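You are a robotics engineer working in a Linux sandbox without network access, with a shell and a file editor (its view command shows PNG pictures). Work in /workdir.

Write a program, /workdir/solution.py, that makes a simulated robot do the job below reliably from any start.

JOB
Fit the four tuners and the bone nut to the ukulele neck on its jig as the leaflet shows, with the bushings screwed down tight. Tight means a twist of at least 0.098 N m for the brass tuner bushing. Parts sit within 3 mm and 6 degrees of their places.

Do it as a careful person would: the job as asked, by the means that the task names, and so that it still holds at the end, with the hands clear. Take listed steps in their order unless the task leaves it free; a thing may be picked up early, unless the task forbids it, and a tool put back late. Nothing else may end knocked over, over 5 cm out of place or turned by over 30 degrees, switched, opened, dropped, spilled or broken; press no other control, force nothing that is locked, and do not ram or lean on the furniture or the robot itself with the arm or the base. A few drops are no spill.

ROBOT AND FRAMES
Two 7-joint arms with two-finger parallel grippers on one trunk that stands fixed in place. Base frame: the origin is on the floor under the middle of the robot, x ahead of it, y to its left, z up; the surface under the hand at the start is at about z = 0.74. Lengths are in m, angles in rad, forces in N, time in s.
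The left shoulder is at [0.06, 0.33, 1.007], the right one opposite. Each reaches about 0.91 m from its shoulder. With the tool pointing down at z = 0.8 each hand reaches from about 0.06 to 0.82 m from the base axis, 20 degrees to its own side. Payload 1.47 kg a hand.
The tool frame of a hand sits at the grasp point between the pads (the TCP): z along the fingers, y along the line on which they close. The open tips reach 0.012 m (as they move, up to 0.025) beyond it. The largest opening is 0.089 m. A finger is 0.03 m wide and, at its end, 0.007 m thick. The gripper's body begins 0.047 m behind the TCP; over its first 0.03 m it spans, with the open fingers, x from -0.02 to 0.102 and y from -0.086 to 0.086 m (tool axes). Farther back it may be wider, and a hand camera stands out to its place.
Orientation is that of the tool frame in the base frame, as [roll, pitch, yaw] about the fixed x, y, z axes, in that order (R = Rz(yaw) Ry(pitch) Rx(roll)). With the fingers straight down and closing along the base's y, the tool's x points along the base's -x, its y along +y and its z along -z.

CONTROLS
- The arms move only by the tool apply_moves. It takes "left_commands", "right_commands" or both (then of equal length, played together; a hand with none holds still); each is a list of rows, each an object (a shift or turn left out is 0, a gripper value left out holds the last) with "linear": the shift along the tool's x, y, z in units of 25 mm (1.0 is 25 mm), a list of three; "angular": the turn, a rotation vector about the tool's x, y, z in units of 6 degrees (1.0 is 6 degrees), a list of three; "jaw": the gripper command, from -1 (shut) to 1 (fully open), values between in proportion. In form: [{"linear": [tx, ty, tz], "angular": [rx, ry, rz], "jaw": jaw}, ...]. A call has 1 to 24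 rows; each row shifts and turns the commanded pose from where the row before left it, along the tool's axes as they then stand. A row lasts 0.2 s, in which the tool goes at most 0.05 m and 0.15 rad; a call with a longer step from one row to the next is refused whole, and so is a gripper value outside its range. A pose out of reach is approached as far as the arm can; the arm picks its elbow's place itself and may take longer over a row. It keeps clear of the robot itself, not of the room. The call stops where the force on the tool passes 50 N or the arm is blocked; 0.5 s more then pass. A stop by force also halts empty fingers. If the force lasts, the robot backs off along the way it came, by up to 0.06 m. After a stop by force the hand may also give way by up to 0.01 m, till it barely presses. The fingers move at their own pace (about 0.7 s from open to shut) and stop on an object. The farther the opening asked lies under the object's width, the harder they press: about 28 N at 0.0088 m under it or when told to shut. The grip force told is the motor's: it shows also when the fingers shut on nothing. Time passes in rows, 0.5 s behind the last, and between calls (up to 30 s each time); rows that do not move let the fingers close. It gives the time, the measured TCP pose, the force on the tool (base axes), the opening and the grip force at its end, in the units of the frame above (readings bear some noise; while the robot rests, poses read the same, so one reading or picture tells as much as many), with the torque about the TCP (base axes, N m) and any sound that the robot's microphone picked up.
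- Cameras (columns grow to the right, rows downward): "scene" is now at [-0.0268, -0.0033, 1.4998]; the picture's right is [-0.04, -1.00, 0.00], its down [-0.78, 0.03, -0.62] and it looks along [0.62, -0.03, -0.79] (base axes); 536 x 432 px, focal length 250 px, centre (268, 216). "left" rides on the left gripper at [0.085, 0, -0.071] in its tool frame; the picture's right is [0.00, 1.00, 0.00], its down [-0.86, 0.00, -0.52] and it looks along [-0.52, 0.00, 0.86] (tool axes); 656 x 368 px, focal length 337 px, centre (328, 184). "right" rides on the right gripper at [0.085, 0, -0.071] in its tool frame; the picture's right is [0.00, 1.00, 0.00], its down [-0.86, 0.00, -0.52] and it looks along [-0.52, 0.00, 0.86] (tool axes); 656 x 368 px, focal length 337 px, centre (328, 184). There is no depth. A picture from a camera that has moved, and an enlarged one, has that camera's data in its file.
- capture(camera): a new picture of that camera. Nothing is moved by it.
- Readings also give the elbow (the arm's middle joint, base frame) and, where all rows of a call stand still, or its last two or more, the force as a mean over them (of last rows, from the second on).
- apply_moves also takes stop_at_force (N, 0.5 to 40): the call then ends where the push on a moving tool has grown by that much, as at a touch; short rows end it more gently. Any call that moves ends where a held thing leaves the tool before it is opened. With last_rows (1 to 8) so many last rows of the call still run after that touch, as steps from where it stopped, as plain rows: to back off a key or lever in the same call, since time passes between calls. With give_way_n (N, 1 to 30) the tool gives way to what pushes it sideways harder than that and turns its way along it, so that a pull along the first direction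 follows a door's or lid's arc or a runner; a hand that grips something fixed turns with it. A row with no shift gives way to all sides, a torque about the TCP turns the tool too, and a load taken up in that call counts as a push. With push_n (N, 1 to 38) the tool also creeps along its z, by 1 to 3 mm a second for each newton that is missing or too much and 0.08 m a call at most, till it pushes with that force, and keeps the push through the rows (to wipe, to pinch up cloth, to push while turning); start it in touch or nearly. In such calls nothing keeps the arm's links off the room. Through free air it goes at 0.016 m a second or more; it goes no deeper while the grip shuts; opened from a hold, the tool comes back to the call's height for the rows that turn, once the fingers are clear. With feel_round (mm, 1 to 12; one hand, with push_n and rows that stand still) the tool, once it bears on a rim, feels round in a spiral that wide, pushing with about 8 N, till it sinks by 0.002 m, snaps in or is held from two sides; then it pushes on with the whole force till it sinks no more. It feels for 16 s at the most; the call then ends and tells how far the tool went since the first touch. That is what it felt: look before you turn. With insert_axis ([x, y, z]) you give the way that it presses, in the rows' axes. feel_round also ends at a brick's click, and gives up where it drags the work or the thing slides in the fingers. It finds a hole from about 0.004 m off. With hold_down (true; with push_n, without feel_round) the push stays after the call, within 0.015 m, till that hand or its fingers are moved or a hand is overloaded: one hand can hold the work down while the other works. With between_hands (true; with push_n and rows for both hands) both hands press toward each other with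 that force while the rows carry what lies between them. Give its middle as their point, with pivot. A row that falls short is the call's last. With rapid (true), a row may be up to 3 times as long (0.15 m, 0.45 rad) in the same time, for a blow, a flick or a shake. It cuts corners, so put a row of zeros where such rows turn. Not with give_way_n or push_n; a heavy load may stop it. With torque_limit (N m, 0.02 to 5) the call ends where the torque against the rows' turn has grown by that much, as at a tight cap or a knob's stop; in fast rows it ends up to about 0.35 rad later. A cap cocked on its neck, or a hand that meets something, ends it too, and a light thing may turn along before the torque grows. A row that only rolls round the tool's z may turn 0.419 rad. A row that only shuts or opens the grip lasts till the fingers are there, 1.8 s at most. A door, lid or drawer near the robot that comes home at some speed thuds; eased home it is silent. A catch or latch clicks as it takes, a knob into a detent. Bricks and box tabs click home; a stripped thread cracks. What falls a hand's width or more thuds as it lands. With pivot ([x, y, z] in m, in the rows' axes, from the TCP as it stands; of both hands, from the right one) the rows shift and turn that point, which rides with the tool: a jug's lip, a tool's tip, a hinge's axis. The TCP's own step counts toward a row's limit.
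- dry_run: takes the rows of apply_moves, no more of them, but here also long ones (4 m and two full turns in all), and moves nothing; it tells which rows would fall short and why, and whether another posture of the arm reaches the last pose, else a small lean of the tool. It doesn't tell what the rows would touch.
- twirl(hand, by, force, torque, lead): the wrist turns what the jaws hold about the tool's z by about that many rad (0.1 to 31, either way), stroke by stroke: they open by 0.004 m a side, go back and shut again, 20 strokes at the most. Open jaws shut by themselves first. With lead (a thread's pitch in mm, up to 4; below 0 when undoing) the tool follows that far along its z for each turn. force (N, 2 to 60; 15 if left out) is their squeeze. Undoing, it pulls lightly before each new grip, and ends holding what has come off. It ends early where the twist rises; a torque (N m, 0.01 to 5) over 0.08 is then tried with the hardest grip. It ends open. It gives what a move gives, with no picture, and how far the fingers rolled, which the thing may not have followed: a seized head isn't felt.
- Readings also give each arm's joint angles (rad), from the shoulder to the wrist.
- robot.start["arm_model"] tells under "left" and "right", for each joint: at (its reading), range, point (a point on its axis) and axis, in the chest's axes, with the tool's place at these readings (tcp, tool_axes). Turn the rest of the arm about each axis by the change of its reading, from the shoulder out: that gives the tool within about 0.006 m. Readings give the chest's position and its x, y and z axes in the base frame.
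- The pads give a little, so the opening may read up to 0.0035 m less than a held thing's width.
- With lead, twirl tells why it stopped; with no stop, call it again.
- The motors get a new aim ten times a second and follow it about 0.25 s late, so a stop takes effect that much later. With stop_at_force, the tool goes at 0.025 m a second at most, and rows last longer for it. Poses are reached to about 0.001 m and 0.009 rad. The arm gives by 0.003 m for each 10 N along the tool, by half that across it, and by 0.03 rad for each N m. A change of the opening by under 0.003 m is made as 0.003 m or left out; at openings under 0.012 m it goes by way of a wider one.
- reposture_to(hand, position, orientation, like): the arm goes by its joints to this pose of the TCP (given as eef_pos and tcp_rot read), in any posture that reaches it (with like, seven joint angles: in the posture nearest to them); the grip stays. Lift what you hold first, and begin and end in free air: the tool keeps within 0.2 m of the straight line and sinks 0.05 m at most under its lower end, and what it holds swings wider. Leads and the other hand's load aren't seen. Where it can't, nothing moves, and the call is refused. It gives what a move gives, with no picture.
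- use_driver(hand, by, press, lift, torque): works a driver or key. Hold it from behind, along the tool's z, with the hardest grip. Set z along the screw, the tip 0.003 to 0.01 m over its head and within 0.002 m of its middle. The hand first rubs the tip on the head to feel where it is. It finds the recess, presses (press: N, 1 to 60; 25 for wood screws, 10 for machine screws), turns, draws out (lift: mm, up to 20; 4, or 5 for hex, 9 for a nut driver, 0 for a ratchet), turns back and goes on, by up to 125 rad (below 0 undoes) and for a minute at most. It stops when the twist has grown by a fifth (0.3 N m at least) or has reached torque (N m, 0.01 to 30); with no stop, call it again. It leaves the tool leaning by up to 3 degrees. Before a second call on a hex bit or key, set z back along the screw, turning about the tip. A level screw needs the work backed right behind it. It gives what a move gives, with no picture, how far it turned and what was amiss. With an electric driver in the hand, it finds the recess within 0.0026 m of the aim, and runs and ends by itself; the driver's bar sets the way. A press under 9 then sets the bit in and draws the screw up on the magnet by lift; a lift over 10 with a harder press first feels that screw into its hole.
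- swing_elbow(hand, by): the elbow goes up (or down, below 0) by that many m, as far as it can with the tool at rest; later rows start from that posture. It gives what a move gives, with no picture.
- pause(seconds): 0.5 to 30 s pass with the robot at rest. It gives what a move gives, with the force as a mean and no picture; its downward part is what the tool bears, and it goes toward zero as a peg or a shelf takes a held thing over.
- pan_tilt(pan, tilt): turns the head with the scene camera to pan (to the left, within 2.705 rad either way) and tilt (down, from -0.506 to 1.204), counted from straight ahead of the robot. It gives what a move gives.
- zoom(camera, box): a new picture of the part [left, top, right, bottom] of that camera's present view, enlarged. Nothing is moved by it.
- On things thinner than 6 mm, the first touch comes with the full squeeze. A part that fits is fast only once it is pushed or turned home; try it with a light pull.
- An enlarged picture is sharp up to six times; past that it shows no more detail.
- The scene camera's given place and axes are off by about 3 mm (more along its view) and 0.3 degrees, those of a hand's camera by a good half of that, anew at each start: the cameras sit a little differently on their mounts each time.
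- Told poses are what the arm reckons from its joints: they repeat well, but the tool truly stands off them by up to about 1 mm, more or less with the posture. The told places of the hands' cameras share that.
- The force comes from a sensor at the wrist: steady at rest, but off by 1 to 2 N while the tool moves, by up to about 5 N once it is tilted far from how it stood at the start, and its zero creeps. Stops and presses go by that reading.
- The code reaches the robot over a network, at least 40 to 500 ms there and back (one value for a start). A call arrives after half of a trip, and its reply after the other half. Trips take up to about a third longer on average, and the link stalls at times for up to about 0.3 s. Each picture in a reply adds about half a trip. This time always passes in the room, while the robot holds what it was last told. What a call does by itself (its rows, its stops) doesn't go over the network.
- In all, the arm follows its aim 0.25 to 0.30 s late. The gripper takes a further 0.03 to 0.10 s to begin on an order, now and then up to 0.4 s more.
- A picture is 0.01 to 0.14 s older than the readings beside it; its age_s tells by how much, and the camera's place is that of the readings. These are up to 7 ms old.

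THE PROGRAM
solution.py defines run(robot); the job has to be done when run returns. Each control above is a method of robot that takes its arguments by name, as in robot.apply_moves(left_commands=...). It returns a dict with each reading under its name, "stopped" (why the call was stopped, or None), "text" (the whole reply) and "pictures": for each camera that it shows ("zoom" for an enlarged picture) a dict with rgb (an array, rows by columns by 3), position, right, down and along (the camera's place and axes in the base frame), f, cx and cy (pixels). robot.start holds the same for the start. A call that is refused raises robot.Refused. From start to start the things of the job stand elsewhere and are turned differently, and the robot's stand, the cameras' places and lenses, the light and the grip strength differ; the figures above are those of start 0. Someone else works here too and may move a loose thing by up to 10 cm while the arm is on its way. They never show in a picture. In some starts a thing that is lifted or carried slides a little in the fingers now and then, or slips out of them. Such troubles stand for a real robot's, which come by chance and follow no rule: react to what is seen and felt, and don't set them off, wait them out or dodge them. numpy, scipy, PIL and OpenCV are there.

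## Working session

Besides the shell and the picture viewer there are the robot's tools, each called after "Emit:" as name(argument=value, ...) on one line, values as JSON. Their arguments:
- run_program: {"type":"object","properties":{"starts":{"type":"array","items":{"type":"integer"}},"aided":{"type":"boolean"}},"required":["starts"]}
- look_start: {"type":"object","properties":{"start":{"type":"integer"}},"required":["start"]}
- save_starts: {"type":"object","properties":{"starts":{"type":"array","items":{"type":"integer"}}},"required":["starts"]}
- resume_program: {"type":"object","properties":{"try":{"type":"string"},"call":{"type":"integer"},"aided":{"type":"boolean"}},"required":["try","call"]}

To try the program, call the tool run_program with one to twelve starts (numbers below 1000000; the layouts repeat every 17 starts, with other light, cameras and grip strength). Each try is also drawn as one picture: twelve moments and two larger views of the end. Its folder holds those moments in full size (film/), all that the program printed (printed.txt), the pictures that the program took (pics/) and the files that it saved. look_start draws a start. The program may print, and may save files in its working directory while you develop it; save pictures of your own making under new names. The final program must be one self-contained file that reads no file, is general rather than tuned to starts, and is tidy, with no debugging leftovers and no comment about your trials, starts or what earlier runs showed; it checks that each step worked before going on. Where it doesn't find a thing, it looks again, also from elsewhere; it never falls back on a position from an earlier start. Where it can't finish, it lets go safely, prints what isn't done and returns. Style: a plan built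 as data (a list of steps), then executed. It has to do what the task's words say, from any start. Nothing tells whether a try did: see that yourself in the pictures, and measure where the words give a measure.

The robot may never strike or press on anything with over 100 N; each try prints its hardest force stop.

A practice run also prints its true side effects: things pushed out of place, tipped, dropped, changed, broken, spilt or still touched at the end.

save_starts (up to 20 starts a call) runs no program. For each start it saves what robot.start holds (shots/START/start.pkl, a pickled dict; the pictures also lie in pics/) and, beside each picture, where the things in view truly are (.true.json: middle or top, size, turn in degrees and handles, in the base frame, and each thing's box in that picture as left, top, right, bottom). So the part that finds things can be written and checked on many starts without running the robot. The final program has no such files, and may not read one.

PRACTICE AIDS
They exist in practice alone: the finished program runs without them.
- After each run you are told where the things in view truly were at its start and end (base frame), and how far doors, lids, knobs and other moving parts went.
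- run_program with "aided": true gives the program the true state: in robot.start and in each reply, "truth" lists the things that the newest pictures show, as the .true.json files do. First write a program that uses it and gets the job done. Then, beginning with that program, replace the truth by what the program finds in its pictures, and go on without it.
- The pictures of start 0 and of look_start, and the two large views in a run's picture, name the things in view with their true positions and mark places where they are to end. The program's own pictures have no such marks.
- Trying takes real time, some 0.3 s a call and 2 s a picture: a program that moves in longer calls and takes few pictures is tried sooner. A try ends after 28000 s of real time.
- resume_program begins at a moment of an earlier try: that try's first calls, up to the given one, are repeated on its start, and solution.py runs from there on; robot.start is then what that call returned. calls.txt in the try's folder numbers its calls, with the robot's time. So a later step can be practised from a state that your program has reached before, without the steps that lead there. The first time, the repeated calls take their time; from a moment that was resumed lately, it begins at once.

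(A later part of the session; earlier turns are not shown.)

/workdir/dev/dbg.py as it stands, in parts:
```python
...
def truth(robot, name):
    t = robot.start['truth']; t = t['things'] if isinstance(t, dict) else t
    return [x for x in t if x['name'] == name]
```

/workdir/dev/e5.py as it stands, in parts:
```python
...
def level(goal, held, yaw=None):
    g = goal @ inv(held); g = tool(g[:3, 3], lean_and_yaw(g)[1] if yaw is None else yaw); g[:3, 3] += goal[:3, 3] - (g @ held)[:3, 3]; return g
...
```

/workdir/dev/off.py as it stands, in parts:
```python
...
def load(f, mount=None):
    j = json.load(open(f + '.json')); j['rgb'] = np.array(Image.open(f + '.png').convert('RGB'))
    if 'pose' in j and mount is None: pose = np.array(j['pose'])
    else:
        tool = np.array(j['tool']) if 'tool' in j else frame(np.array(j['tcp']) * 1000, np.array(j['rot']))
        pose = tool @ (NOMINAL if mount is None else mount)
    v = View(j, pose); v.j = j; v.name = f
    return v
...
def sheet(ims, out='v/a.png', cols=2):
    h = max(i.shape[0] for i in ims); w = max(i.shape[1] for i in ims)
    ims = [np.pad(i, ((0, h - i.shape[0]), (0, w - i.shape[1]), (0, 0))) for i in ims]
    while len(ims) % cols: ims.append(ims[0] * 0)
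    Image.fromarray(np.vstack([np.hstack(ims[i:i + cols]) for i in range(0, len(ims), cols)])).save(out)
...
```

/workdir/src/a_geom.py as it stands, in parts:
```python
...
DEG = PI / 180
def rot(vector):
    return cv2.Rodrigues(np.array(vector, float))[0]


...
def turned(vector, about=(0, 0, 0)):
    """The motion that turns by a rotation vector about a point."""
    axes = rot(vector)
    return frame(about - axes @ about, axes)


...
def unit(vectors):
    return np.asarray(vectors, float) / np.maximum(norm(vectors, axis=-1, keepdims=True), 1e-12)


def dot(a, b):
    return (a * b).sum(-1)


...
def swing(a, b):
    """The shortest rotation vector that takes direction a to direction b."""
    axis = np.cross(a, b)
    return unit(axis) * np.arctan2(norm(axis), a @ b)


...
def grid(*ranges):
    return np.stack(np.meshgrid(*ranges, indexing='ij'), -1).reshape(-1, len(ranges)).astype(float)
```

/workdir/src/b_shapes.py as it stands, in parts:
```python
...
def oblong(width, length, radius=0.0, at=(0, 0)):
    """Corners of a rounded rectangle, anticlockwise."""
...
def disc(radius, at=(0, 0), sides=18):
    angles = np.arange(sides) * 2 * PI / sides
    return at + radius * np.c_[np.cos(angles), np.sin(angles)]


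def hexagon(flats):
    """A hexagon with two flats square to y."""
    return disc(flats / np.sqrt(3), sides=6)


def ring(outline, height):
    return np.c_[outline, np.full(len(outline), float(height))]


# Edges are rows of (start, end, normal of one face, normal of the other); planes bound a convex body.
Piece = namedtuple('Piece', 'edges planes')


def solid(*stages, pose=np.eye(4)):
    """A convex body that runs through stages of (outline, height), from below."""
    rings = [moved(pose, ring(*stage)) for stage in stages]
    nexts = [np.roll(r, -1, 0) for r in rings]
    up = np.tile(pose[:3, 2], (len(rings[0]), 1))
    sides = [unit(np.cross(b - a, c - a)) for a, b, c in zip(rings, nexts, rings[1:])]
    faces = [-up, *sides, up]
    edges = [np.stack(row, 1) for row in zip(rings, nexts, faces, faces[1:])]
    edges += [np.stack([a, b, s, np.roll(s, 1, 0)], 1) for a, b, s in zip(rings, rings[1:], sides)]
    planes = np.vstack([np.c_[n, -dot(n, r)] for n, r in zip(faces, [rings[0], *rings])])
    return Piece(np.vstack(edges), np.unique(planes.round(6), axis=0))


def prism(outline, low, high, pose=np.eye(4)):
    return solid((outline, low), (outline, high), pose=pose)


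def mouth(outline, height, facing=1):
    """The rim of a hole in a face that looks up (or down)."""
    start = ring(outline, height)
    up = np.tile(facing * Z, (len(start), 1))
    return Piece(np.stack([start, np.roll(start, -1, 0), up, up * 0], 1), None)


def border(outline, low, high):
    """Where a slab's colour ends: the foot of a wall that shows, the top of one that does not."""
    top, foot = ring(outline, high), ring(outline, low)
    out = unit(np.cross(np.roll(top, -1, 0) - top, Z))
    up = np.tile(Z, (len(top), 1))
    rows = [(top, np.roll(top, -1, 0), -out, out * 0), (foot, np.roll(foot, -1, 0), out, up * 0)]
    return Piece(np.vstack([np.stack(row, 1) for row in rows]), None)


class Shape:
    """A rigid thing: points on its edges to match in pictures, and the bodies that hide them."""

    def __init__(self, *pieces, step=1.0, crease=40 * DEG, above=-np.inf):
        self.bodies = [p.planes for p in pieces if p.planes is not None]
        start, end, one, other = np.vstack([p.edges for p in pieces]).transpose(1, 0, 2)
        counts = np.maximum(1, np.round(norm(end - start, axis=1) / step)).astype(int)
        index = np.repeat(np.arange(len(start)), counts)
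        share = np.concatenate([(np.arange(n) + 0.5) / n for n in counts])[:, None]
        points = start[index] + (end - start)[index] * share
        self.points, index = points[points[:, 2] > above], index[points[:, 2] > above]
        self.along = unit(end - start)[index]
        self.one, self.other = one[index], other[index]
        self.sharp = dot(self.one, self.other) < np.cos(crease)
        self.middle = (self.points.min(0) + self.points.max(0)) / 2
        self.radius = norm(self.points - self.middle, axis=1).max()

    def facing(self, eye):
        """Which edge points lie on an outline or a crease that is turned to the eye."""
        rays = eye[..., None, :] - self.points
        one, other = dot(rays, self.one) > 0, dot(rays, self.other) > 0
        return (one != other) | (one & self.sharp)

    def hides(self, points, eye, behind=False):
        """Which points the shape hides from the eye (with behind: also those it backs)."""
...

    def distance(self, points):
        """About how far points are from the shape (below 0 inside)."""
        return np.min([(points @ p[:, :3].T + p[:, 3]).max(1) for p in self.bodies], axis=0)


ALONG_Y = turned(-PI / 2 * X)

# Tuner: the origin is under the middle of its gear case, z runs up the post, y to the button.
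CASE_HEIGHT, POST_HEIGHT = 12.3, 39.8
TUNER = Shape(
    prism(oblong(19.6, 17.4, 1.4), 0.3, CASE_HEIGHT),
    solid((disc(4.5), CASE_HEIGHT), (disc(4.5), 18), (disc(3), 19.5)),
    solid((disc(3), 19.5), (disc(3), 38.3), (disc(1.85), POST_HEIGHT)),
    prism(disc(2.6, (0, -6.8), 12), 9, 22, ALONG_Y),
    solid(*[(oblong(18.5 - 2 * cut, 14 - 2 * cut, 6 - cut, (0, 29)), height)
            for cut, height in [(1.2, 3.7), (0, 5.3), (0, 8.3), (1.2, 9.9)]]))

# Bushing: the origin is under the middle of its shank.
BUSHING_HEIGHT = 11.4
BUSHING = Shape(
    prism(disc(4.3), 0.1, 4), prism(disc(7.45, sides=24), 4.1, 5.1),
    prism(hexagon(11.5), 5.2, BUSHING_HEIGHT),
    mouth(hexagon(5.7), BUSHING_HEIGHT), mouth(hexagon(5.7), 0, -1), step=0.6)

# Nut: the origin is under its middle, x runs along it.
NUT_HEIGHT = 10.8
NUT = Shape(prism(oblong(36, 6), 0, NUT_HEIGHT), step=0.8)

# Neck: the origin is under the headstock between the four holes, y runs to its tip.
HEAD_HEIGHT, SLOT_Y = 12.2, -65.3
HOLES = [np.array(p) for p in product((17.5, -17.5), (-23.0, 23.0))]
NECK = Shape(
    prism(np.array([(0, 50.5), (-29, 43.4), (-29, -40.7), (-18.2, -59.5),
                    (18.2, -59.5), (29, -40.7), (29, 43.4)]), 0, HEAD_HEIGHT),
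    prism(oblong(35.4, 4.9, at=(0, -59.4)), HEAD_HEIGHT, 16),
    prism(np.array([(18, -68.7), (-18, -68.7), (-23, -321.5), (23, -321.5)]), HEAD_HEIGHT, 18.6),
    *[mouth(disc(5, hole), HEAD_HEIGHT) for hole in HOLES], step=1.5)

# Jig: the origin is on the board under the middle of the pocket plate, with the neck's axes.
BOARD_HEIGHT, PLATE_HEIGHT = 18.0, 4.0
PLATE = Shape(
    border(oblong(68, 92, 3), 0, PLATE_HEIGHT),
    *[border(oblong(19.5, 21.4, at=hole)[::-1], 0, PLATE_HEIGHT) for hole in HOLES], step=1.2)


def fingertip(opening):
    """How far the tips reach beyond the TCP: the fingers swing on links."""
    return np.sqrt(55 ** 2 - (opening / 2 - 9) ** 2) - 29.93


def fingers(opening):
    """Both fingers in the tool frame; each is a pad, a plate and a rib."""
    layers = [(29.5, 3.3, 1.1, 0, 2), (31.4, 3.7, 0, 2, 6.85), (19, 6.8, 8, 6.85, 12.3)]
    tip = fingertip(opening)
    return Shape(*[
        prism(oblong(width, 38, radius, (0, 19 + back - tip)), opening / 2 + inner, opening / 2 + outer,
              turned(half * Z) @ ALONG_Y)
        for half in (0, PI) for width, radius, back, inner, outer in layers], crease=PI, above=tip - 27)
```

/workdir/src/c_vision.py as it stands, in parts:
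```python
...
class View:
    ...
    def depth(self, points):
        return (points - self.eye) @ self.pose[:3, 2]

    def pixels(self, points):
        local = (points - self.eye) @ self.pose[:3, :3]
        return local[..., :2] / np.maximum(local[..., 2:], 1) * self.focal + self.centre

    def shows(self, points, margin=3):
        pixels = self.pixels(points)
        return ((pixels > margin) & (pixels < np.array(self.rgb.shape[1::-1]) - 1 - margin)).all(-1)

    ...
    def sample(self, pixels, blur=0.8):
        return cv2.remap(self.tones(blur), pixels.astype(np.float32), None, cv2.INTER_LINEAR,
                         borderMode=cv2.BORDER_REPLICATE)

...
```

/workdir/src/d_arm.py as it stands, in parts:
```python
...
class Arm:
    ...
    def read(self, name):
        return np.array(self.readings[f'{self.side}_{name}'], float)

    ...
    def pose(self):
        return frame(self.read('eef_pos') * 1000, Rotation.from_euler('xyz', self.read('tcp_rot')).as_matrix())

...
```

View /workdir/v/a.png

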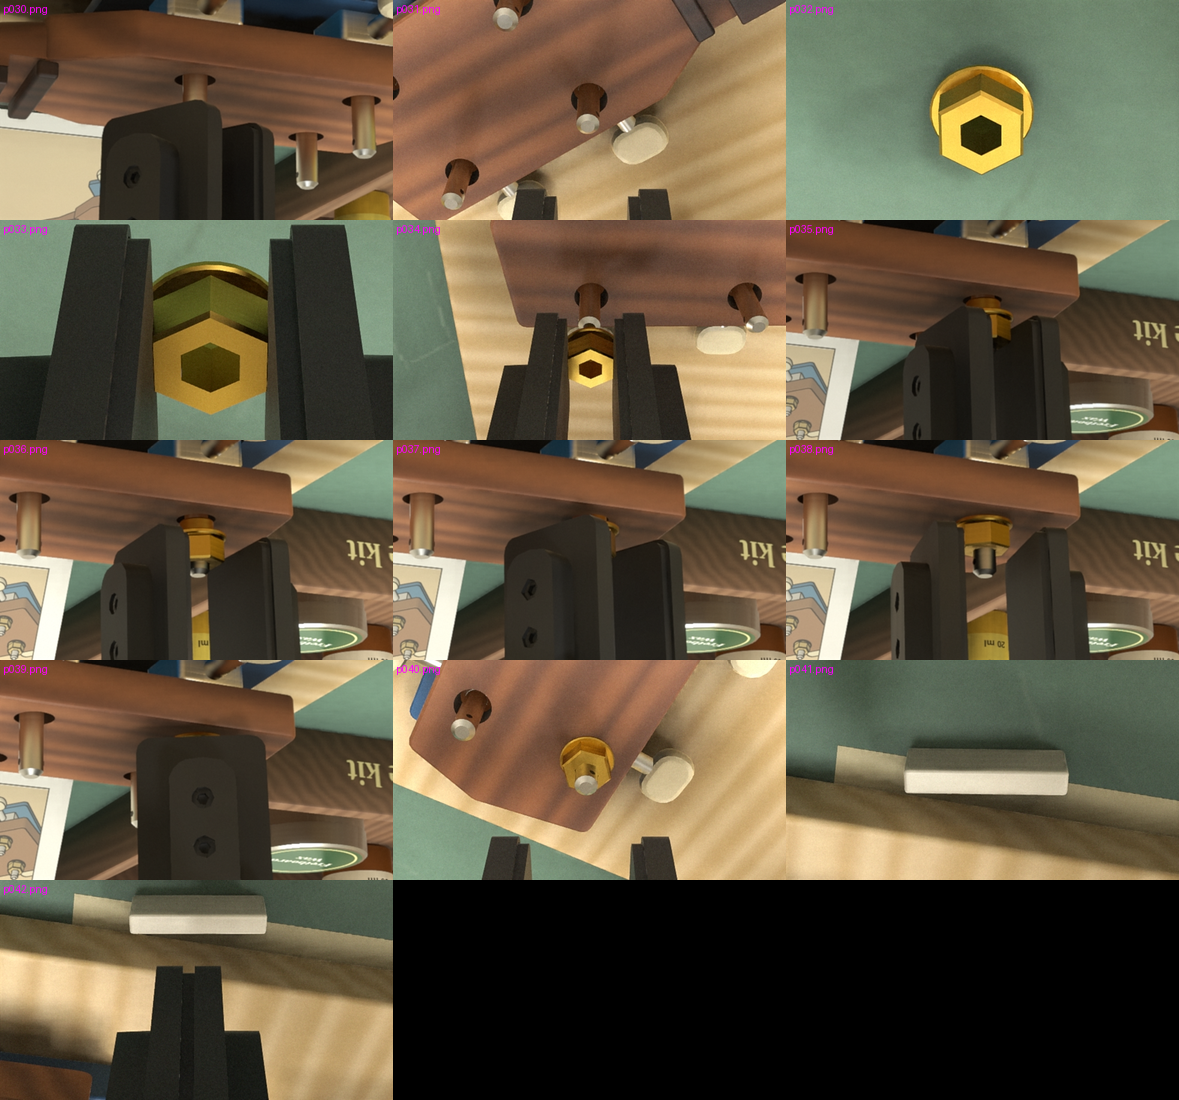

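```bash
cd /workdir
python3 - <<'E'
s=open('src/b_shapes.py').read()
s=s.replace('''# Edges are rows of (start, end, normal of one face, normal of the other); planes bound a convex body.
Piece = namedtuple('Piece', 'edges planes')


def solid(*stages, pose=np.eye(4)):''','''# Edges are rows of (start, end, normal of one face, normal of the other); planes bound a convex body.
# A smooth piece shows only its outline.
Piece = namedtuple('Piece', 'edges planes smooth', defaults=(None, False))


def solid(*stages, pose=np.eye(4), smooth=False):''')
s=s.replace("return Piece(np.vstack(edges), np.unique(planes.round(6), axis=0))","return Piece(np.vstack(edges), np.unique(planes.round(6), axis=0), smooth)")
s=s.replace('''def prism(outline, low, high, pose=np.eye(4)):
    return solid((outline, low), (outline, high), pose=pose)''','''def prism(outline, low, high, **options):
    return solid((outline, low), (outline, high), **options)''')
s=s.replace("up * 0], 1), None)","up * 0], 1))").replace("for row in rows]), None)","for row in rows]))")
s=s.replace("step=1.0, crease=40 * DEG, above=-np.inf):","step=1.0, keep=lambda points: True):")
s=s.replace('''        self.points, index = points[points[:, 2] > above], index[points[:, 2] > above]
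''','''        kept = np.ones(len(points), bool) & keep(points)
        self.points, index = points[kept], index[kept]
        smooth = np.concatenate([[p.smooth] * len(p.edges) for p in pieces])[index]
''')
s=s.replace("self.sharp = dot(self.one, self.other) < np.cos(crease)","self.sharp = (dot(self.one, self.other) < np.cos(40 * DEG)) & ~smooth")
s=s.replace("        self.radius = norm(self.points - self.middle, axis=1).max()\n","        self.radius = norm(self.points - self.middle, axis=1).max()\n        self._sketches = {}\n")
s=s.replace('''    def distance(self, points):''','''    def sketch(self, direction, count=48):
        """Indices of a few edge points that show from about that direction."""
        key = tuple(np.round(direction * 5).astype(int))
        if key not in self._sketches:
            eye = self.middle + 300 * unit(key)
            index = np.flatnonzero(self.facing(eye))
            index = index[~self.hides(self.points[index], eye)]
            self._sketches[key] = index[np.linspace(0, len(index) - 1, count).astype(int)]
        return self._sketches[key]

    def distance(self, points):''')
a=s.index("# Tuner: the origin"); b=s.index("def fingertip")
s=s[:a]+'''# Tuner: the origin is under the middle of its gear case, z runs up the post, y to the button.
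CASE_HEIGHT, POST_HEIGHT = 12.7, 40.0
POST = solid((disc(2.9), 19.6), (disc(2.9), 38.6), (disc(1.85), POST_HEIGHT))
TUNER = Shape(
    prism(oblong(19.4, 17.4, 1.2), 0.3, CASE_HEIGHT),
    solid((disc(4.45), CASE_HEIGHT), (disc(4.45), 18), (disc(2.9), 19.6)), POST,
    prism(disc(2.6, (0, -7.8), 12), 9, 22, pose=ALONG_Y, smooth=True),
    solid(*[(oblong(18.5 - 2 * cut, 14 - 2 * cut, 6 - cut, (0, 29)), height)
            for cut, height in [(1.2, 4.6), (0, 6.2), (0, 9.4), (1.2, 11)]], smooth=True))

# Bushing: the origin is under the middle of its shank.
FLANGE_TOP, BUSHING_HEIGHT = 5.2, 11.4
BUSHING = Shape(
    prism(disc(4.3), 0.1, 4), prism(disc(7.45, sides=24), 4.1, FLANGE_TOP - 0.1),
    prism(hexagon(11.5), FLANGE_TOP, BUSHING_HEIGHT),
    mouth(hexagon(5.7), BUSHING_HEIGHT), mouth(hexagon(5.7), 0, -1), step=0.6)

# Nut: the origin is under its middle, x runs along it.
NUT_HEIGHT = 10.8
NUT = Shape(prism(oblong(36, 6), 0, NUT_HEIGHT), step=0.8)

# Neck: the origin is under the headstock between the four holes, y runs to its tip.
HEAD_HEIGHT, SLOT_Y = 12.2, -65.3
HOLES = [np.array(p) for p in product((17.5, -17.5), (-23.0, 23.0))]
NECK_PIECES = [
    prism(np.array([(0, 50.5), (-29, 43.4), (-29, -40.7), (-18.2, -59.5),
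                    (18.2, -59.5), (29, -40.7), (29, 43.4)]), 0, HEAD_HEIGHT),
    prism(oblong(35.4, 4.9, at=(0, -59.4)), HEAD_HEIGHT, 16),
    prism(np.array([(18, -68.7), (-18, -68.7), (-23, -321.5), (23, -321.5)]), HEAD_HEIGHT, 18.6),
    *[mouth(disc(5, hole), HEAD_HEIGHT) for hole in HOLES]]
NECK = Shape(*NECK_PIECES, step=1.5)
HEADSTOCK = Shape(*NECK_PIECES, step=1.5, keep=lambda points: points[:, 1] > -75)

# Jig: the origin is on the board under the middle of the pocket plate, with the neck's axes.
BOARD_HEIGHT, PLATE_HEIGHT = 18.0, 4.0
PLATE_PIECES = [border(oblong(67.8, 91.6, 3), 0, PLATE_HEIGHT),
                *[border(oblong(19.2, 21.2, at=hole)[::-1], 0, PLATE_HEIGHT) for hole in HOLES]]
JIG_PIECES = [prism(oblong(225, 420, at=(-39.9, -135.1)), -BOARD_HEIGHT, 0),
              prism(oblong(68, 34.8, at=(0, -292.9)), 0, 13),
              *[prism(disc(2.5, (54.4, -90 - 42.1 * i), 10), 0, 6.6) for i in range(4)]]
PLATE = Shape(*PLATE_PIECES, step=1.2)
JIG = Shape(*PLATE_PIECES, *JIG_PIECES, step=2.5)
JIG_BULK = Shape(*JIG_PIECES, prism(oblong(68, 92), 0, PLATE_HEIGHT),
                 *[prism(oblong(58, 16, at=(-120.5, y)), 0, 10) for y in (0, -293)], step=10)


'''+s[b:]
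s=s.replace('''              turned(half * Z) @ ALONG_Y)
        for half in (0, PI) for width, radius, back, inner, outer in layers], crease=PI, above=tip - 27)''','''              pose=turned(half * Z) @ ALONG_Y, smooth=True)
        for half in (0, PI) for width, radius, back, inner, outer in layers],
        keep=lambda points: points[:, 2] > tip - 27)''')
open('src/b_shapes.py','w').write(s)
s=open('src/c_vision.py').read()
s=s.replace('''    def shows(self''','''    def spots(self, pixels, level):
        """Where the rays through pixels meet a level."""
        rays = np.c_[(pixels - self.centre) / self.focal, np.ones(len(pixels))] @ self.pose[:3, :3].T
        return self.eye + rays * (level - self.eye[2]) / np.minimum(rays[:, 2:], -0.3)

    def shows(self''')
s+='''

GRAIN, SECTORS, CELL = 1.3, 8, 64


def edge_map(view, corner, size, level):
    """For each direction and each spot of a level, how much of such an edge the picture shows there."""
    spots = ring(corner + (grid(*map(np.arange, 2 * size)) - 0.5) * GRAIN / 2, level)
    blur = max(0.8, round(0.7 * GRAIN * view.focal / view.depth(spots.mean(0))) / 2)
    tones = view.sample(view.pixels(spots).reshape(*2 * size, 2), blur)
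    inside = view.shows(spots).reshape(2 * size)
    dx, dy = np.gradient(tones, axis=(0, 1))
    xx, xy, yy = dot(dx, dx), dot(dx, dy), dot(dy, dy)
    layers = []
    for angle in np.arange(SECTORS) * PI / SECTORS:
        c, s = np.float32([np.cos(angle), np.sin(angle)])
        across = c * c * xx + 2 * c * s * xy + s * s * yy
        worth = inside * across / (across + 8 * (xx + yy - across) + 0.045 ** 2)
        layers.append(cv2.dilate(worth, np.ones((4, 4)))[1::2, 1::2])
    layers = np.array(layers)
    return (100 + 150 * (layers - 0.5 * layers.mean(0))).astype(np.uint8)


def search(view, shape, attitudes, level, middle, span, count):
    """Slide sketches of a shape in many attitudes over a picture, within a span round a middle.
    Gives the best few (score, attitude, spot); the spot is where the shape's middle appears at that level."""
    corners = view.spots(grid((0, 1), (0, 1)) * view.rgb.shape[1::-1], level)[:, :2]
    low, high = np.maximum(corners.min(0), middle[:2] - span), np.minimum(corners.max(0), middle[:2] + span)
    if (high - low).min() < 10:
        return []
    cells = np.ceil((high - low) / GRAIN / CELL).astype(int)
    side = np.ceil((high - low) / GRAIN / cells).astype(int)
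    margin = int(1.8 * shape.radius / GRAIN)
    layers = edge_map(view, low - margin * GRAIN, cells * side + 2 * margin, level)
    windows = sliding_window_view(layers, side, axis=(1, 2))
    scores, which = np.zeros(cells * side), np.zeros(cells * side, int)
    for first in grid(*map(np.arange, cells)).astype(int) * side:
        centre = np.r_[low + (first + side / 2) * GRAIN, level]
        index = np.array([shape.sketch(d) for d in unit(view.eye - centre) @ attitudes])
        rays = centre - view.eye + (shape.points[index] - shape.middle) @ attitudes.transpose(0, 2, 1)
        normals = np.cross(rays, shape.along[index] @ attitudes.transpose(0, 2, 1))
        sectors = np.round(np.arctan2(normals[..., 1], normals[..., 0]) / PI * SECTORS).astype(int) % SECTORS
        offsets = (view.eye + rays * (level - view.eye[2]) / rays[..., 2:] - centre)[..., :2] / GRAIN
        places = np.round(offsets).clip(-margin, margin).astype(int) + margin + first
        sums = np.array([windows[s, p[:, 0], p[:, 1]].sum(0, np.uint16) for s, p in zip(sectors, places)])
        cell = tuple(map(slice, first, first + side))
        scores[cell], which[cell] = (sums.max(0) / index.shape[1] - 100) / 150, sums.argmax(0)
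    peaks = np.argwhere(scores == ndimage.maximum_filter(scores, 5))
    best = sorted(map(tuple, peaks), key=lambda peak: -scores[peak])[:count]
    return [(scores[peak], attitudes[which[peak]], np.r_[low + np.multiply(peak, GRAIN), level]) for peak in best]
'''
open('src/c_vision.py','w').write(s)
E
cat > dev/sv.py <<'E'
exec(open('/workdir/dev/off.py').read())
M=pickle.load(open('/workdir/dev/mounts.pkl','rb'))
LAY=[0,1,2,3,4,5,7,10,11,12,13,16]
def views(s, names):
    out=[]
    for side in ('left','right'):
        for n in names:
            v=load(f'/workdir/runs/008_start{s}/{side}_{n}',M[s,side]); v.covers=[(fingers(v.j['width']),np.array(v.j['tool']))]; out.append(v)
    return out
NAMES={'tuner':'ukulele tuner','bushing':'brass tuner bushing','nut':'white bone nut','neck':'ukulele neck','jig':'tuner jig board'}
def true(s,k):
    out=[]
    for t in json.load(open(f'/workdir/runs/008_start{s}/truth.json')):
        c=np.array(t['centre'])*1000
        if t['name']==NAMES[k] and all(norm(c-o[0])>4 for o in out): out.append((c,t['yaw'],t['tilt']))
    return out
def atts(ups):
    return np.array([rot(a*Z)@rot(swing(unit(u),Z) if u[2]>-.999 else PI*X) for u,per,st in ups for a in np.arange(0,per,st)*DEG])
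E
cat > dev/s1.py <<'E'
exec(open('/workdir/dev/sv.py').read())
sn=lambda a:np.sin(a*DEG); cs=lambda a:np.cos(a*DEG)
A={'tuner':(TUNER,atts([(u,360,10) for u in [(0,0,1),(1,0,0),(-1,0,0),(0,1,0),(0,-.64,-.77)]])),
'bushing':(BUSHING,atts([((0,0,1),60,15),((0,0,-1),60,15),((sn(96),0,cs(96)),360,20),((0,sn(104),cs(104)),360,20),((0,sn(52),cs(52)),360,20)])),
'nut':(NUT,atts([((0,0,1),180,10),((0,1,0),180,10),((1,0,0),180,20)]+[((sn(a),0,cs(a)),360,12) for a in (20,38,55)]+[((sn(a),cs(a),0),360,12) for a in (20,38,55)]))}
for s in map(int,sys.argv[1:]):
    V=views(s,[f's{i}' for i in range(6)]); c=true(s,'jig')[0][0]
    for k,(sh,at) in A.items():
        t=time.time(); C=[]
        for v in V: C+=[(sc,a,p,v) for sc,a,p in search(v,sh,at,760,c,np.array([260,280]),12)]
        C.sort(key=lambda x:-x[0]); out=[]
        for tc,yaw,tl in true(s,k):
            r=[(i,round(x[0],2)) for i,x in enumerate(C) if norm(np.cross(unit(x[2]-x[3].eye),tc-x[3].eye))<(5 if k!='tuner' else 4)]
            out.append((tl,r[:2]))
        print(s,k,len(at),round(time.time()-t,1),out,'10th/30th',round(C[10][0],2),round(C[30][0],2))
E
python3 dev/s1.py 0 5 7 12 13 | sed 's/np.float64//g'
```

```text
0 tuner 180 3.8 [(0, [(2, (0.56)), (4, (0.52))]), (0, [(9, (0.5)), (32, (0.45))]), (0, [(1, (0.56)), (3, (0.56))]), (90, [(29, (0.46)), (34, (0.45))])] 10th/30th 0.49 0.46
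0 bushing 62 1.4 [(0, [(2, (0.64)), (6, (0.63))]), (0, [(3, (0.64)), (5, (0.63))]), (0, [(1, (0.66)), (9, (0.62))]), (0, [(0, (0.67)), (4, (0.64))])] 10th/30th 0.6 0.56
0 nut 225 3.2 [(0, [(30, (0.63)), (123, (0.53))])] 10th/30th 0.71 0.63
5 tuner 180 3.1 [(0, [(5, (0.52)), (15, (0.49))]), (0, [(3, (0.55)), (6, (0.52))]), (0, [(0, (0.58)), (1, (0.57))]), (0, [(2, (0.56)), (9, (0.5))])] 10th/30th 0.5 0.44
5 bushing 62 1.2 [(0, [(1, (0.68)), (2, (0.66))]), (0, [(4, (0.66)), (7, (0.63))]), (0, [(0, (0.7)), (6, (0.63))]), (96, [(108, (0.5))])] 10th/30th 0.59 0.55
5 nut 225 3.3 [(55, [(26, (0.66))])] 10th/30th 0.7 0.64
7 tuner 180 3.2 [(0, [(4, (0.52)), (8, (0.51))]), (0, [(0, (0.59)), (25, (0.47))]), (0, [(1, (0.57)), (3, (0.54))]), (90, [(93, (0.37))])] 10th/30th 0.5 0.46
7 bushing 62 1.4 [(0, [(5, (0.65)), (6, (0.64))]), (0, [(8, (0.63)), (10, (0.62))]), (0, [(0, (0.66)), (1, (0.66))]), (0, [(3, (0.65)), (4, (0.65))])] 10th/30th 0.62 0.55
7 nut 225 3.0 [(33, [(21, (0.69)), (26, (0.65))])] 10th/30th 0.71 0.65
12 tuner 180 3.2 [(0, [(19, (0.49)), (51, (0.45))]), (0, [(0, (0.56)), (6, (0.52))]), (0, [(2, (0.54)), (3, (0.53))]), (90, [(4, (0.52)), (29, (0.48))])] 10th/30th 0.51 0.48
12 bushing 62 1.3 [(0, [(5, (0.64)), (7, (0.62))]), (0, [(0, (0.68)), (3, (0.65))]), (0, [(2, (0.66)), (4, (0.64))]), (180, [(1, (0.67)), (8, (0.62))])] 10th/30th 0.58 0.56
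12 nut 225 3.2 [(0, [(21, (0.68)), (53, (0.61))])] 10th/30th 0.7 0.64
13 tuner 180 3.1 [(0, [(1, (0.57)), (6, (0.53))]), (0, [(5, (0.53)), (9, (0.51))]), (0, [(0, (0.59)), (4, (0.53))]), (90, [(3, (0.55)), (27, (0.47))])] 10th/30th 0.51 0.45
13 bushing 62 1.5 [(0, [(5, (0.64)), (6, (0.63))]), (0, [(2, (0.66)), (3, (0.65))]), (0, [(1, (0.66)), (4, (0.65))]), (0, [(0, (0.66)), (8, (0.61))])] 10th/30th 0.59 0.56
13 nut 225 3.1 [(90, [(29, (0.66))])] 10th/30th 0.71 0.65
```

```bash
cd /workdir && wc -l src/*.py && tail -30 src/c_vision.py | head -5 && ls dev
```

```text
   88 src/a_geom.py
  181 src/b_shapes.py
  165 src/c_vision.py
  149 src/d_arm.py
  583 total
    return (100 + 150 * (layers - 0.5 * layers.mean(0))).astype(np.uint8)


def search(view, shape, attitudes, level, middle, span, count):
    """Slide sketches of a shape in many attitudes over a picture, within a span round a middle.
build.py
c1.py
dbg.py
e1.py
e2.py
e3.py
e4.py
e5.py
ebase.py
fing.pkl
lib0.py
lib1.py
m1.py
m2.py
m3.py
m4.py
m5.py
m6.py
m7.py
meas.py
mont.py
mounts.pkl
off.py
s1.py
sv.py
t1.py
t2.py
t3.py
x13left.pkl
```

```bash
cd /workdir && cat > dev/s2.py <<'E'
exec(open('/workdir/dev/sv.py').read())
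ims=[]
for s in LAY:
    V=views(s,[f's{i}' for i in range(6)])
    for k in ('nut','bushing','tuner'):
        for tc,yaw,tl in true(s,k):
            if k=='nut' or tl>0:
                n=0
                for half in (0,1):
                    c=[v for v in V if v.shows(tc,10) and (int(v.name[-1])>=3)==half]
                    if not c: ims.append(np.zeros((130,130,3),np.uint8)); continue
                    v=min(c,key=lambda v:norm(v.pixels(tc)-(328,184)))
                    im=cv2.getRectSubPix(v.rgb,(130,130),tuple(v.pixels(tc))).copy()
                    cv2.putText(im,f'{s} {k[0]}{tl}',(2,12),0,.4,(255,0,255)); ims.append(im)
sheet(ims,'v/a.png',10)
E
python3 dev/s2.py
```

```text
(no output)
```

View /workdir/v/a.png

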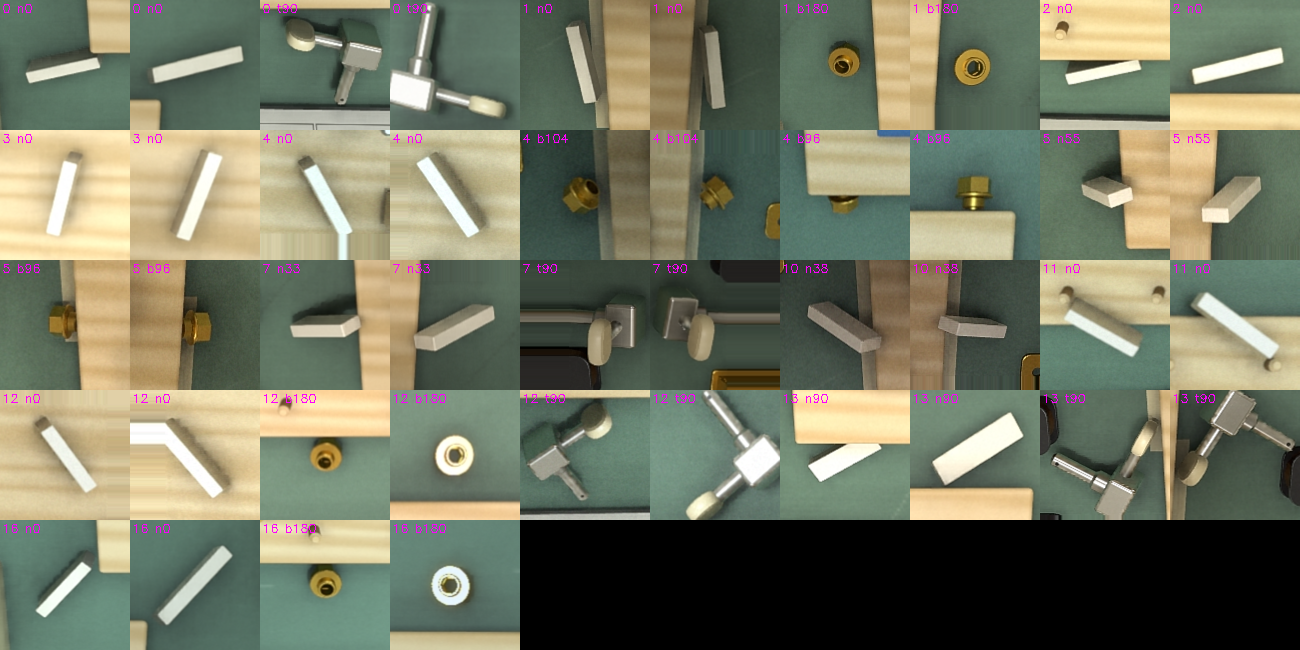

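```bash
cd /workdir && python3 - <<'E'
s=open('src/b_shapes.py').read()
old=s[s.index("    def sketch(self"):s.index("    def distance(self")]
new='''    def sketch(self, direction, count=48):
        """Indices of a few edge points that show from about that direction; rare directions count more."""
        key = tuple(np.round(direction * 5).astype(int))
        if key not in self._sketches:
            eye = self.middle + 300 * unit(key)
            index = np.flatnonzero(self.facing(eye))
            index = index[~self.hides(self.points[index], eye)]
            across = np.cross(self.along[index], unit(key))
            alike = (abs(unit(across) @ unit(across).T) > 0.95).sum(1)
            shares = np.cumsum(norm(across, axis=1) / alike ** 0.7)
            self._sketches[key] = index[np.searchsorted(shares, (np.arange(count) + 0.5) / count * shares[-1])]
        return self._sketches[key]

'''
s=s.replace(old,new); open('src/b_shapes.py','w').write(s)
s=open('src/c_vision.py').read()
s=s.replace('''def search(view, shape, attitudes, level, middle, span, count):''','''def search(view, shape, attitudes, level, middle, span, count, tint=None):''')
s=s.replace('''    peaks = np.argwhere(''','''    if tint:
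        spots = ring(low + grid(*map(np.arange, scores.shape)) * GRAIN, level)
        scores *= cv2.blur(tint(view.sample(view.pixels(spots).reshape(*scores.shape, 2))), (7, 7)) ** 0.5
    peaks = np.argwhere(''')
open('src/c_vision.py','w').write(s)
s=open('dev/s1.py').read()
s=s.replace("for s in map","""sg=lambda x:1/(1+np.exp(-x))
T={'bushing':lambda t:.3+.7*sg((t[...,1]-.85)/.12),'nut':lambda t:.3+.7*sg((t[...,2]+.22)/.06)*sg((.6-t[...,1])/.1)*sg((t[...,0]-4.4)/.15),'tuner':None}
for s in map""").replace("np.array([260,280]),12)","np.array([260,280]),12,T[k])")
s=s.replace("out.append((tl,r[:2]))","out.append((tl,[i for i,_ in r[:2]]))")
open('dev/s1.py','w').write(s)
E
(python3 dev/s1.py 0 1 2 3 4 5 > /tmp/a.txt & python3 dev/s1.py 7 10 11 12 13 16 > /tmp/b.txt; wait); cat /tmp/a.txt /tmp/b.txt | sed 's/np.float64//g' | sort -k2,2 -s
cat > dev/s3.py <<'E'
exec(open('/workdir/dev/sv.py').read())
for s in LAY:
    V=views(s,[f's{i}' for i in range(6)]); c=true(s,'jig')[0][0]; out=[]
    for side in (V[:6],V[6:]):
        def col(ps):
            t=[v.sample(v.pixels(ps[v.shows(ps)])[None])[0] for v in side if v.shows(ps).any()]
            return np.median(np.vstack(t),0).round(2).tolist() if t else None
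        out.append(dict(wood=col(c+np.c_[grid(np.arange(-20,100,10),np.arange(-150,100,10)),np.full(300,3)]),mat=col(c+np.c_[grid(np.arange(-200,-130,10),np.arange(-150,150,10)),np.full(210,-15)]),nut=col(true(s,'nut')[0][0]+grid([-1,0,1],[-1,0,1],[0]))))
    print(s,*[' '.join(f'{k}{v}' for k,v in o.items()) for o in out],sep=' | ')
E
python3 dev/s3.py
```

```text
0 bushing 62 2.4 [(0, [0, 3]), (0, [5, 7]), (0, [6]), (0, [1, 2])] 10th/30th 0.57 0.47
1 bushing 62 3.6 [(180, [6, 8]), (0, [14]), (0, [0, 2]), (0, [1, 4])] 10th/30th 0.66 0.49
2 bushing 62 3.0 [(0, [2, 7]), (0, [5, 6]), (0, [8]), (0, [0, 3])] 10th/30th 0.58 0.52
3 bushing 62 1.6 [(0, [65]), (0, [4, 9]), (0, [0, 3]), (0, [2, 5])] 10th/30th 0.49 0.47
4 bushing 62 2.8 [(0, [1, 2]), (0, [4, 6]), (104, [7, 8]), (96, [0, 94])] 10th/30th 0.51 0.48
5 bushing 62 1.8 [(0, [0, 1]), (0, [5, 8]), (0, [3]), (96, [11, 18])] 10th/30th 0.56 0.5
7 bushing 62 3.6 [(0, [7, 10]), (0, [8, 11]), (0, [1, 2]), (0, [0, 9])] 10th/30th 0.65 0.48
10 bushing 62 2.3 [(0, [6]), (0, [1, 2]), (0, [0, 82]), (0, [4, 7])] 10th/30th 0.48 0.47
11 bushing 62 2.9 [(0, [5]), (0, [1, 2]), (0, [0, 8]), (0, [4, 6])] 10th/30th 0.52 0.48
12 bushing 62 2.6 [(0, [0, 6]), (0, [2]), (0, [1, 3]), (180, [4, 19])] 10th/30th 0.48 0.47
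13 bushing 62 2.6 [(0, [0, 1]), (0, [3, 20]), (0, [2, 6]), (0, [4, 29])] 10th/30th 0.51 0.48
16 bushing 62 2.4 [(180, [1, 7]), (0, [3]), (0, [0, 70]), (0, [2, 4])] 10th/30th 0.49 0.47
0 nut 225 4.8 [(0, [12])] 10th/30th 0.61 0.55
1 nut 225 5.5 [(0, [48])] 10th/30th 0.61 0.54
2 nut 225 5.0 [(0, [23])] 10th/30th 0.62 0.55
3 nut 225 4.6 [(0, [14, 18])] 10th/30th 0.62 0.55
4 nut 225 4.8 [(0, [26, 58])] 10th/30th 0.58 0.53
5 nut 225 4.6 [(55, [21])] 10th/30th 0.62 0.55
7 nut 225 4.9 [(33, [22, 35])] 10th/30th 0.6 0.54
10 nut 225 5.2 [(38, [22])] 10th/30th 0.58 0.54
11 nut 225 5.5 [(0, [25, 40])] 10th/30th 0.6 0.54
12 nut 225 4.8 [(0, [2, 33])] 10th/30th 0.62 0.54
13 nut 225 5.3 [(90, [4])] 10th/30th 0.63 0.54
16 nut 225 3.8 [(0, [14, 24])] 10th/30th 0.61 0.55
0 tuner 180 5.7 [(0, []), (0, [98, 102]), (0, [96, 97]), (90, [])] 10th/30th 0.85 0.85
1 tuner 180 5.8 [(0, []), (0, [96, 97]), (0, []), (0, [])] 10th/30th 0.85 0.85
2 tuner 180 5.1 [(0, [98, 102]), (0, []), (0, [96, 100]), (0, [97, 99])] 10th/30th 0.85 0.85
3 tuner 180 5.6 [(0, [98, 99]), (0, [96, 97]), (0, []), (0, [])] 10th/30th 0.85 0.85
4 tuner 180 5.4 [(0, [98, 99]), (0, [97, 101]), (0, []), (0, [96])] 10th/30th 0.85 0.85
5 tuner 180 4.5 [(0, [97, 100]), (0, []), (0, [96, 99]), (0, [98])] 10th/30th 0.85 0.85
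7 tuner 180 6.9 [(0, []), (0, []), (0, [96, 97]), (90, [128])] 10th/30th 0.85 0.85
10 tuner 180 4.9 [(0, []), (0, [97, 98]), (0, []), (0, [96])] 10th/30th 0.85 0.85
11 tuner 180 5.7 [(0, []), (0, [96, 99]), (0, [97, 100]), (0, [98])] 10th/30th 0.85 0.85
12 tuner 180 5.8 [(0, [97, 99]), (0, [96, 98]), (0, []), (90, [])] 10th/30th 0.85 0.85
13 tuner 180 5.0 [(0, []), (0, [97, 100]), (0, [98, 99]), (90, [96, 101])] 10th/30th 0.85 0.85
16 tuner 180 5.0 [(0, [96, 103]), (0, [98, 99]), (0, []), (0, [97])] 10th/30th 0.85 0.85
0 | wood[5.150000095367432, 0.46000000834465027, 0.1899999976158142] mat[4.75, 0.23000000417232513, -0.4000000059604645] nutNone | wood[5.289999961853027, 0.49000000953674316, 0.18000000715255737] mat[4.909999847412109, 0.25, -0.41999998688697815] nut[5.460000038146973, 0.1599999964237213, -0.009999999776482582]
1 | wood[5.260000228881836, 0.550000011920929, 0.23000000417232513] mat[4.71999979019165, 0.30000001192092896, -0.3499999940395355] nutNone | wood[5.269999980926514, 0.5299999713897705, 0.2199999988079071] mat[4.869999885559082, 0.2800000011920929, -0.36000001430511475] nut[5.119999885559082, 0.25, 0.05000000074505806]
2 | wood[5.309999942779541, 0.5799999833106995, 0.20999999344348907] mat[4.840000152587891, 0.3499999940395355, -0.36000001430511475] nut[5.559999942779541, 0.12999999523162842, 0.0] | wood[5.420000076293945, 0.6100000143051147, 0.23000000417232513] mat[5.0, 0.3799999952316284, -0.25999999046325684] nutNone
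3 | wood[5.380000114440918, 0.44999998807907104, 0.18000000715255737] mat[4.889999866485596, 0.20999999344348907, -0.4099999964237213] nut[5.599999904632568, 0.05999999865889549, 0.0] | wood[5.300000190734863, 0.4099999964237213, 0.14000000059604645] mat[4.929999828338623, 0.17000000178813934, -0.44999998807907104] nut[5.059999942779541, 0.28999999165534973, 0.07000000029802322]
4 | wood[5.230000019073486, 0.4699999988079071, 0.23000000417232513] mat[4.71999979019165, 0.25, -0.33000001311302185] nut[5.369999885559082, 0.1899999976158142, 0.07000000029802322] | wood[5.269999980926514, 0.38999998569488525, 0.07000000029802322] mat[4.920000076293945, 0.15000000596046448, -0.5099999904632568] nut[5.570000171661377, 0.03999999910593033, -0.12999999523162842]
5 | wood[5.25, 0.5600000023841858, 0.2199999988079071] mat[4.840000152587891, 0.3400000035762787, -0.36000001430511475] nutNone | wood[5.329999923706055, 0.5699999928474426, 0.2800000011920929] mat[4.980000019073486, 0.33000001311302185, -0.28999999165534973] nut[5.150000095367432, 0.3799999952316284, 0.11999999731779099]
7 | wood[5.269999980926514, 0.5099999904632568, 0.17000000178813934] mat[4.739999771118164, 0.27000001072883606, -0.4099999964237213] nutNone | wood[5.269999980926514, 0.5099999904632568, 0.27000001072883606] mat[4.849999904632568, 0.27000001072883606, -0.3199999928474426] nut[5.130000114440918, 0.27000001072883606, 0.07999999821186066]
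10 | wood[5.329999923706055, 0.41999998688697815, 0.17000000178813934] mat[4.829999923706055, 0.17000000178813934, -0.4099999964237213] nutNone | wood[5.199999809265137, 0.4099999964237213, 0.28999999165534973] mat[4.829999923706055, 0.18000000715255737, -0.28999999165534973] nut[4.699999809265137, 0.20999999344348907, 0.11999999731779099]
11 | wood[5.25, 0.46000000834465027, 0.11999999731779099] mat[4.690000057220459, 0.23000000417232513, -0.46000000834465027] nut[5.380000114440918, 0.1599999964237213, -0.009999999776482582] | wood[5.340000152587891, 0.46000000834465027, 0.1599999964237213] mat[4.909999847412109, 0.23999999463558197, -0.4300000071525574] nut[4.159999847412109, 0.28999999165534973, -0.009999999776482582]
12 | wood[5.360000133514404, 0.49000000953674316, 0.2800000011920929] mat[4.820000171661377, 0.25999999046325684, -0.28999999165534973] nut[5.599999904632568, 0.07000000029802322, 0.009999999776482582] | wood[5.349999904632568, 0.46000000834465027, 0.17000000178813934] mat[4.980000019073486, 0.23000000417232513, -0.4099999964237213] nut[5.570000171661377, 0.07000000029802322, -0.0]
13 | wood[5.28000020980835, 0.5299999713897705, 0.23999999463558197] mat[4.75, 0.28999999165534973, -0.3499999940395355] nutNone | wood[5.420000076293945, 0.5199999809265137, 0.23999999463558197] mat[5.0, 0.2800000011920929, -0.33000001311302185] nut[5.590000152587891, 0.12999999523162842, 0.0]
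16 | wood[5.25, 0.46000000834465027, 0.1599999964237213] mat[4.809999942779541, 0.23000000417232513, -0.41999998688697815] nutNone | wood[5.340000152587891, 0.4099999964237213, 0.10000000149011612] mat[4.980000019073486, 0.1899999976158142, -0.49000000953674316] nut[5.46999979019165, 0.07999999821186066, -0.07000000029802322]/workdir/src/b_shapes.py:114: RuntimeWarning: invalid value encountered in divide
  shares = np.cumsum(norm(across, axis=1) / alike ** 0.7)
/workdir/src/b_shapes.py:114: RuntimeWarning: invalid value encountered in divide
  shares = np.cumsum(norm(across, axis=1) / alike ** 0.7)
/workdir/src/b_shapes.py:114: RuntimeWarning: divide by zero encountered in divide
  shares = np.cumsum(norm(across, axis=1) / alike ** 0.7)
/workdir/src/b_shapes.py:114: RuntimeWarning: divide by zero encountered in divide
  shares = np.cumsum(norm(across, axis=1) / alike ** 0.7)
```

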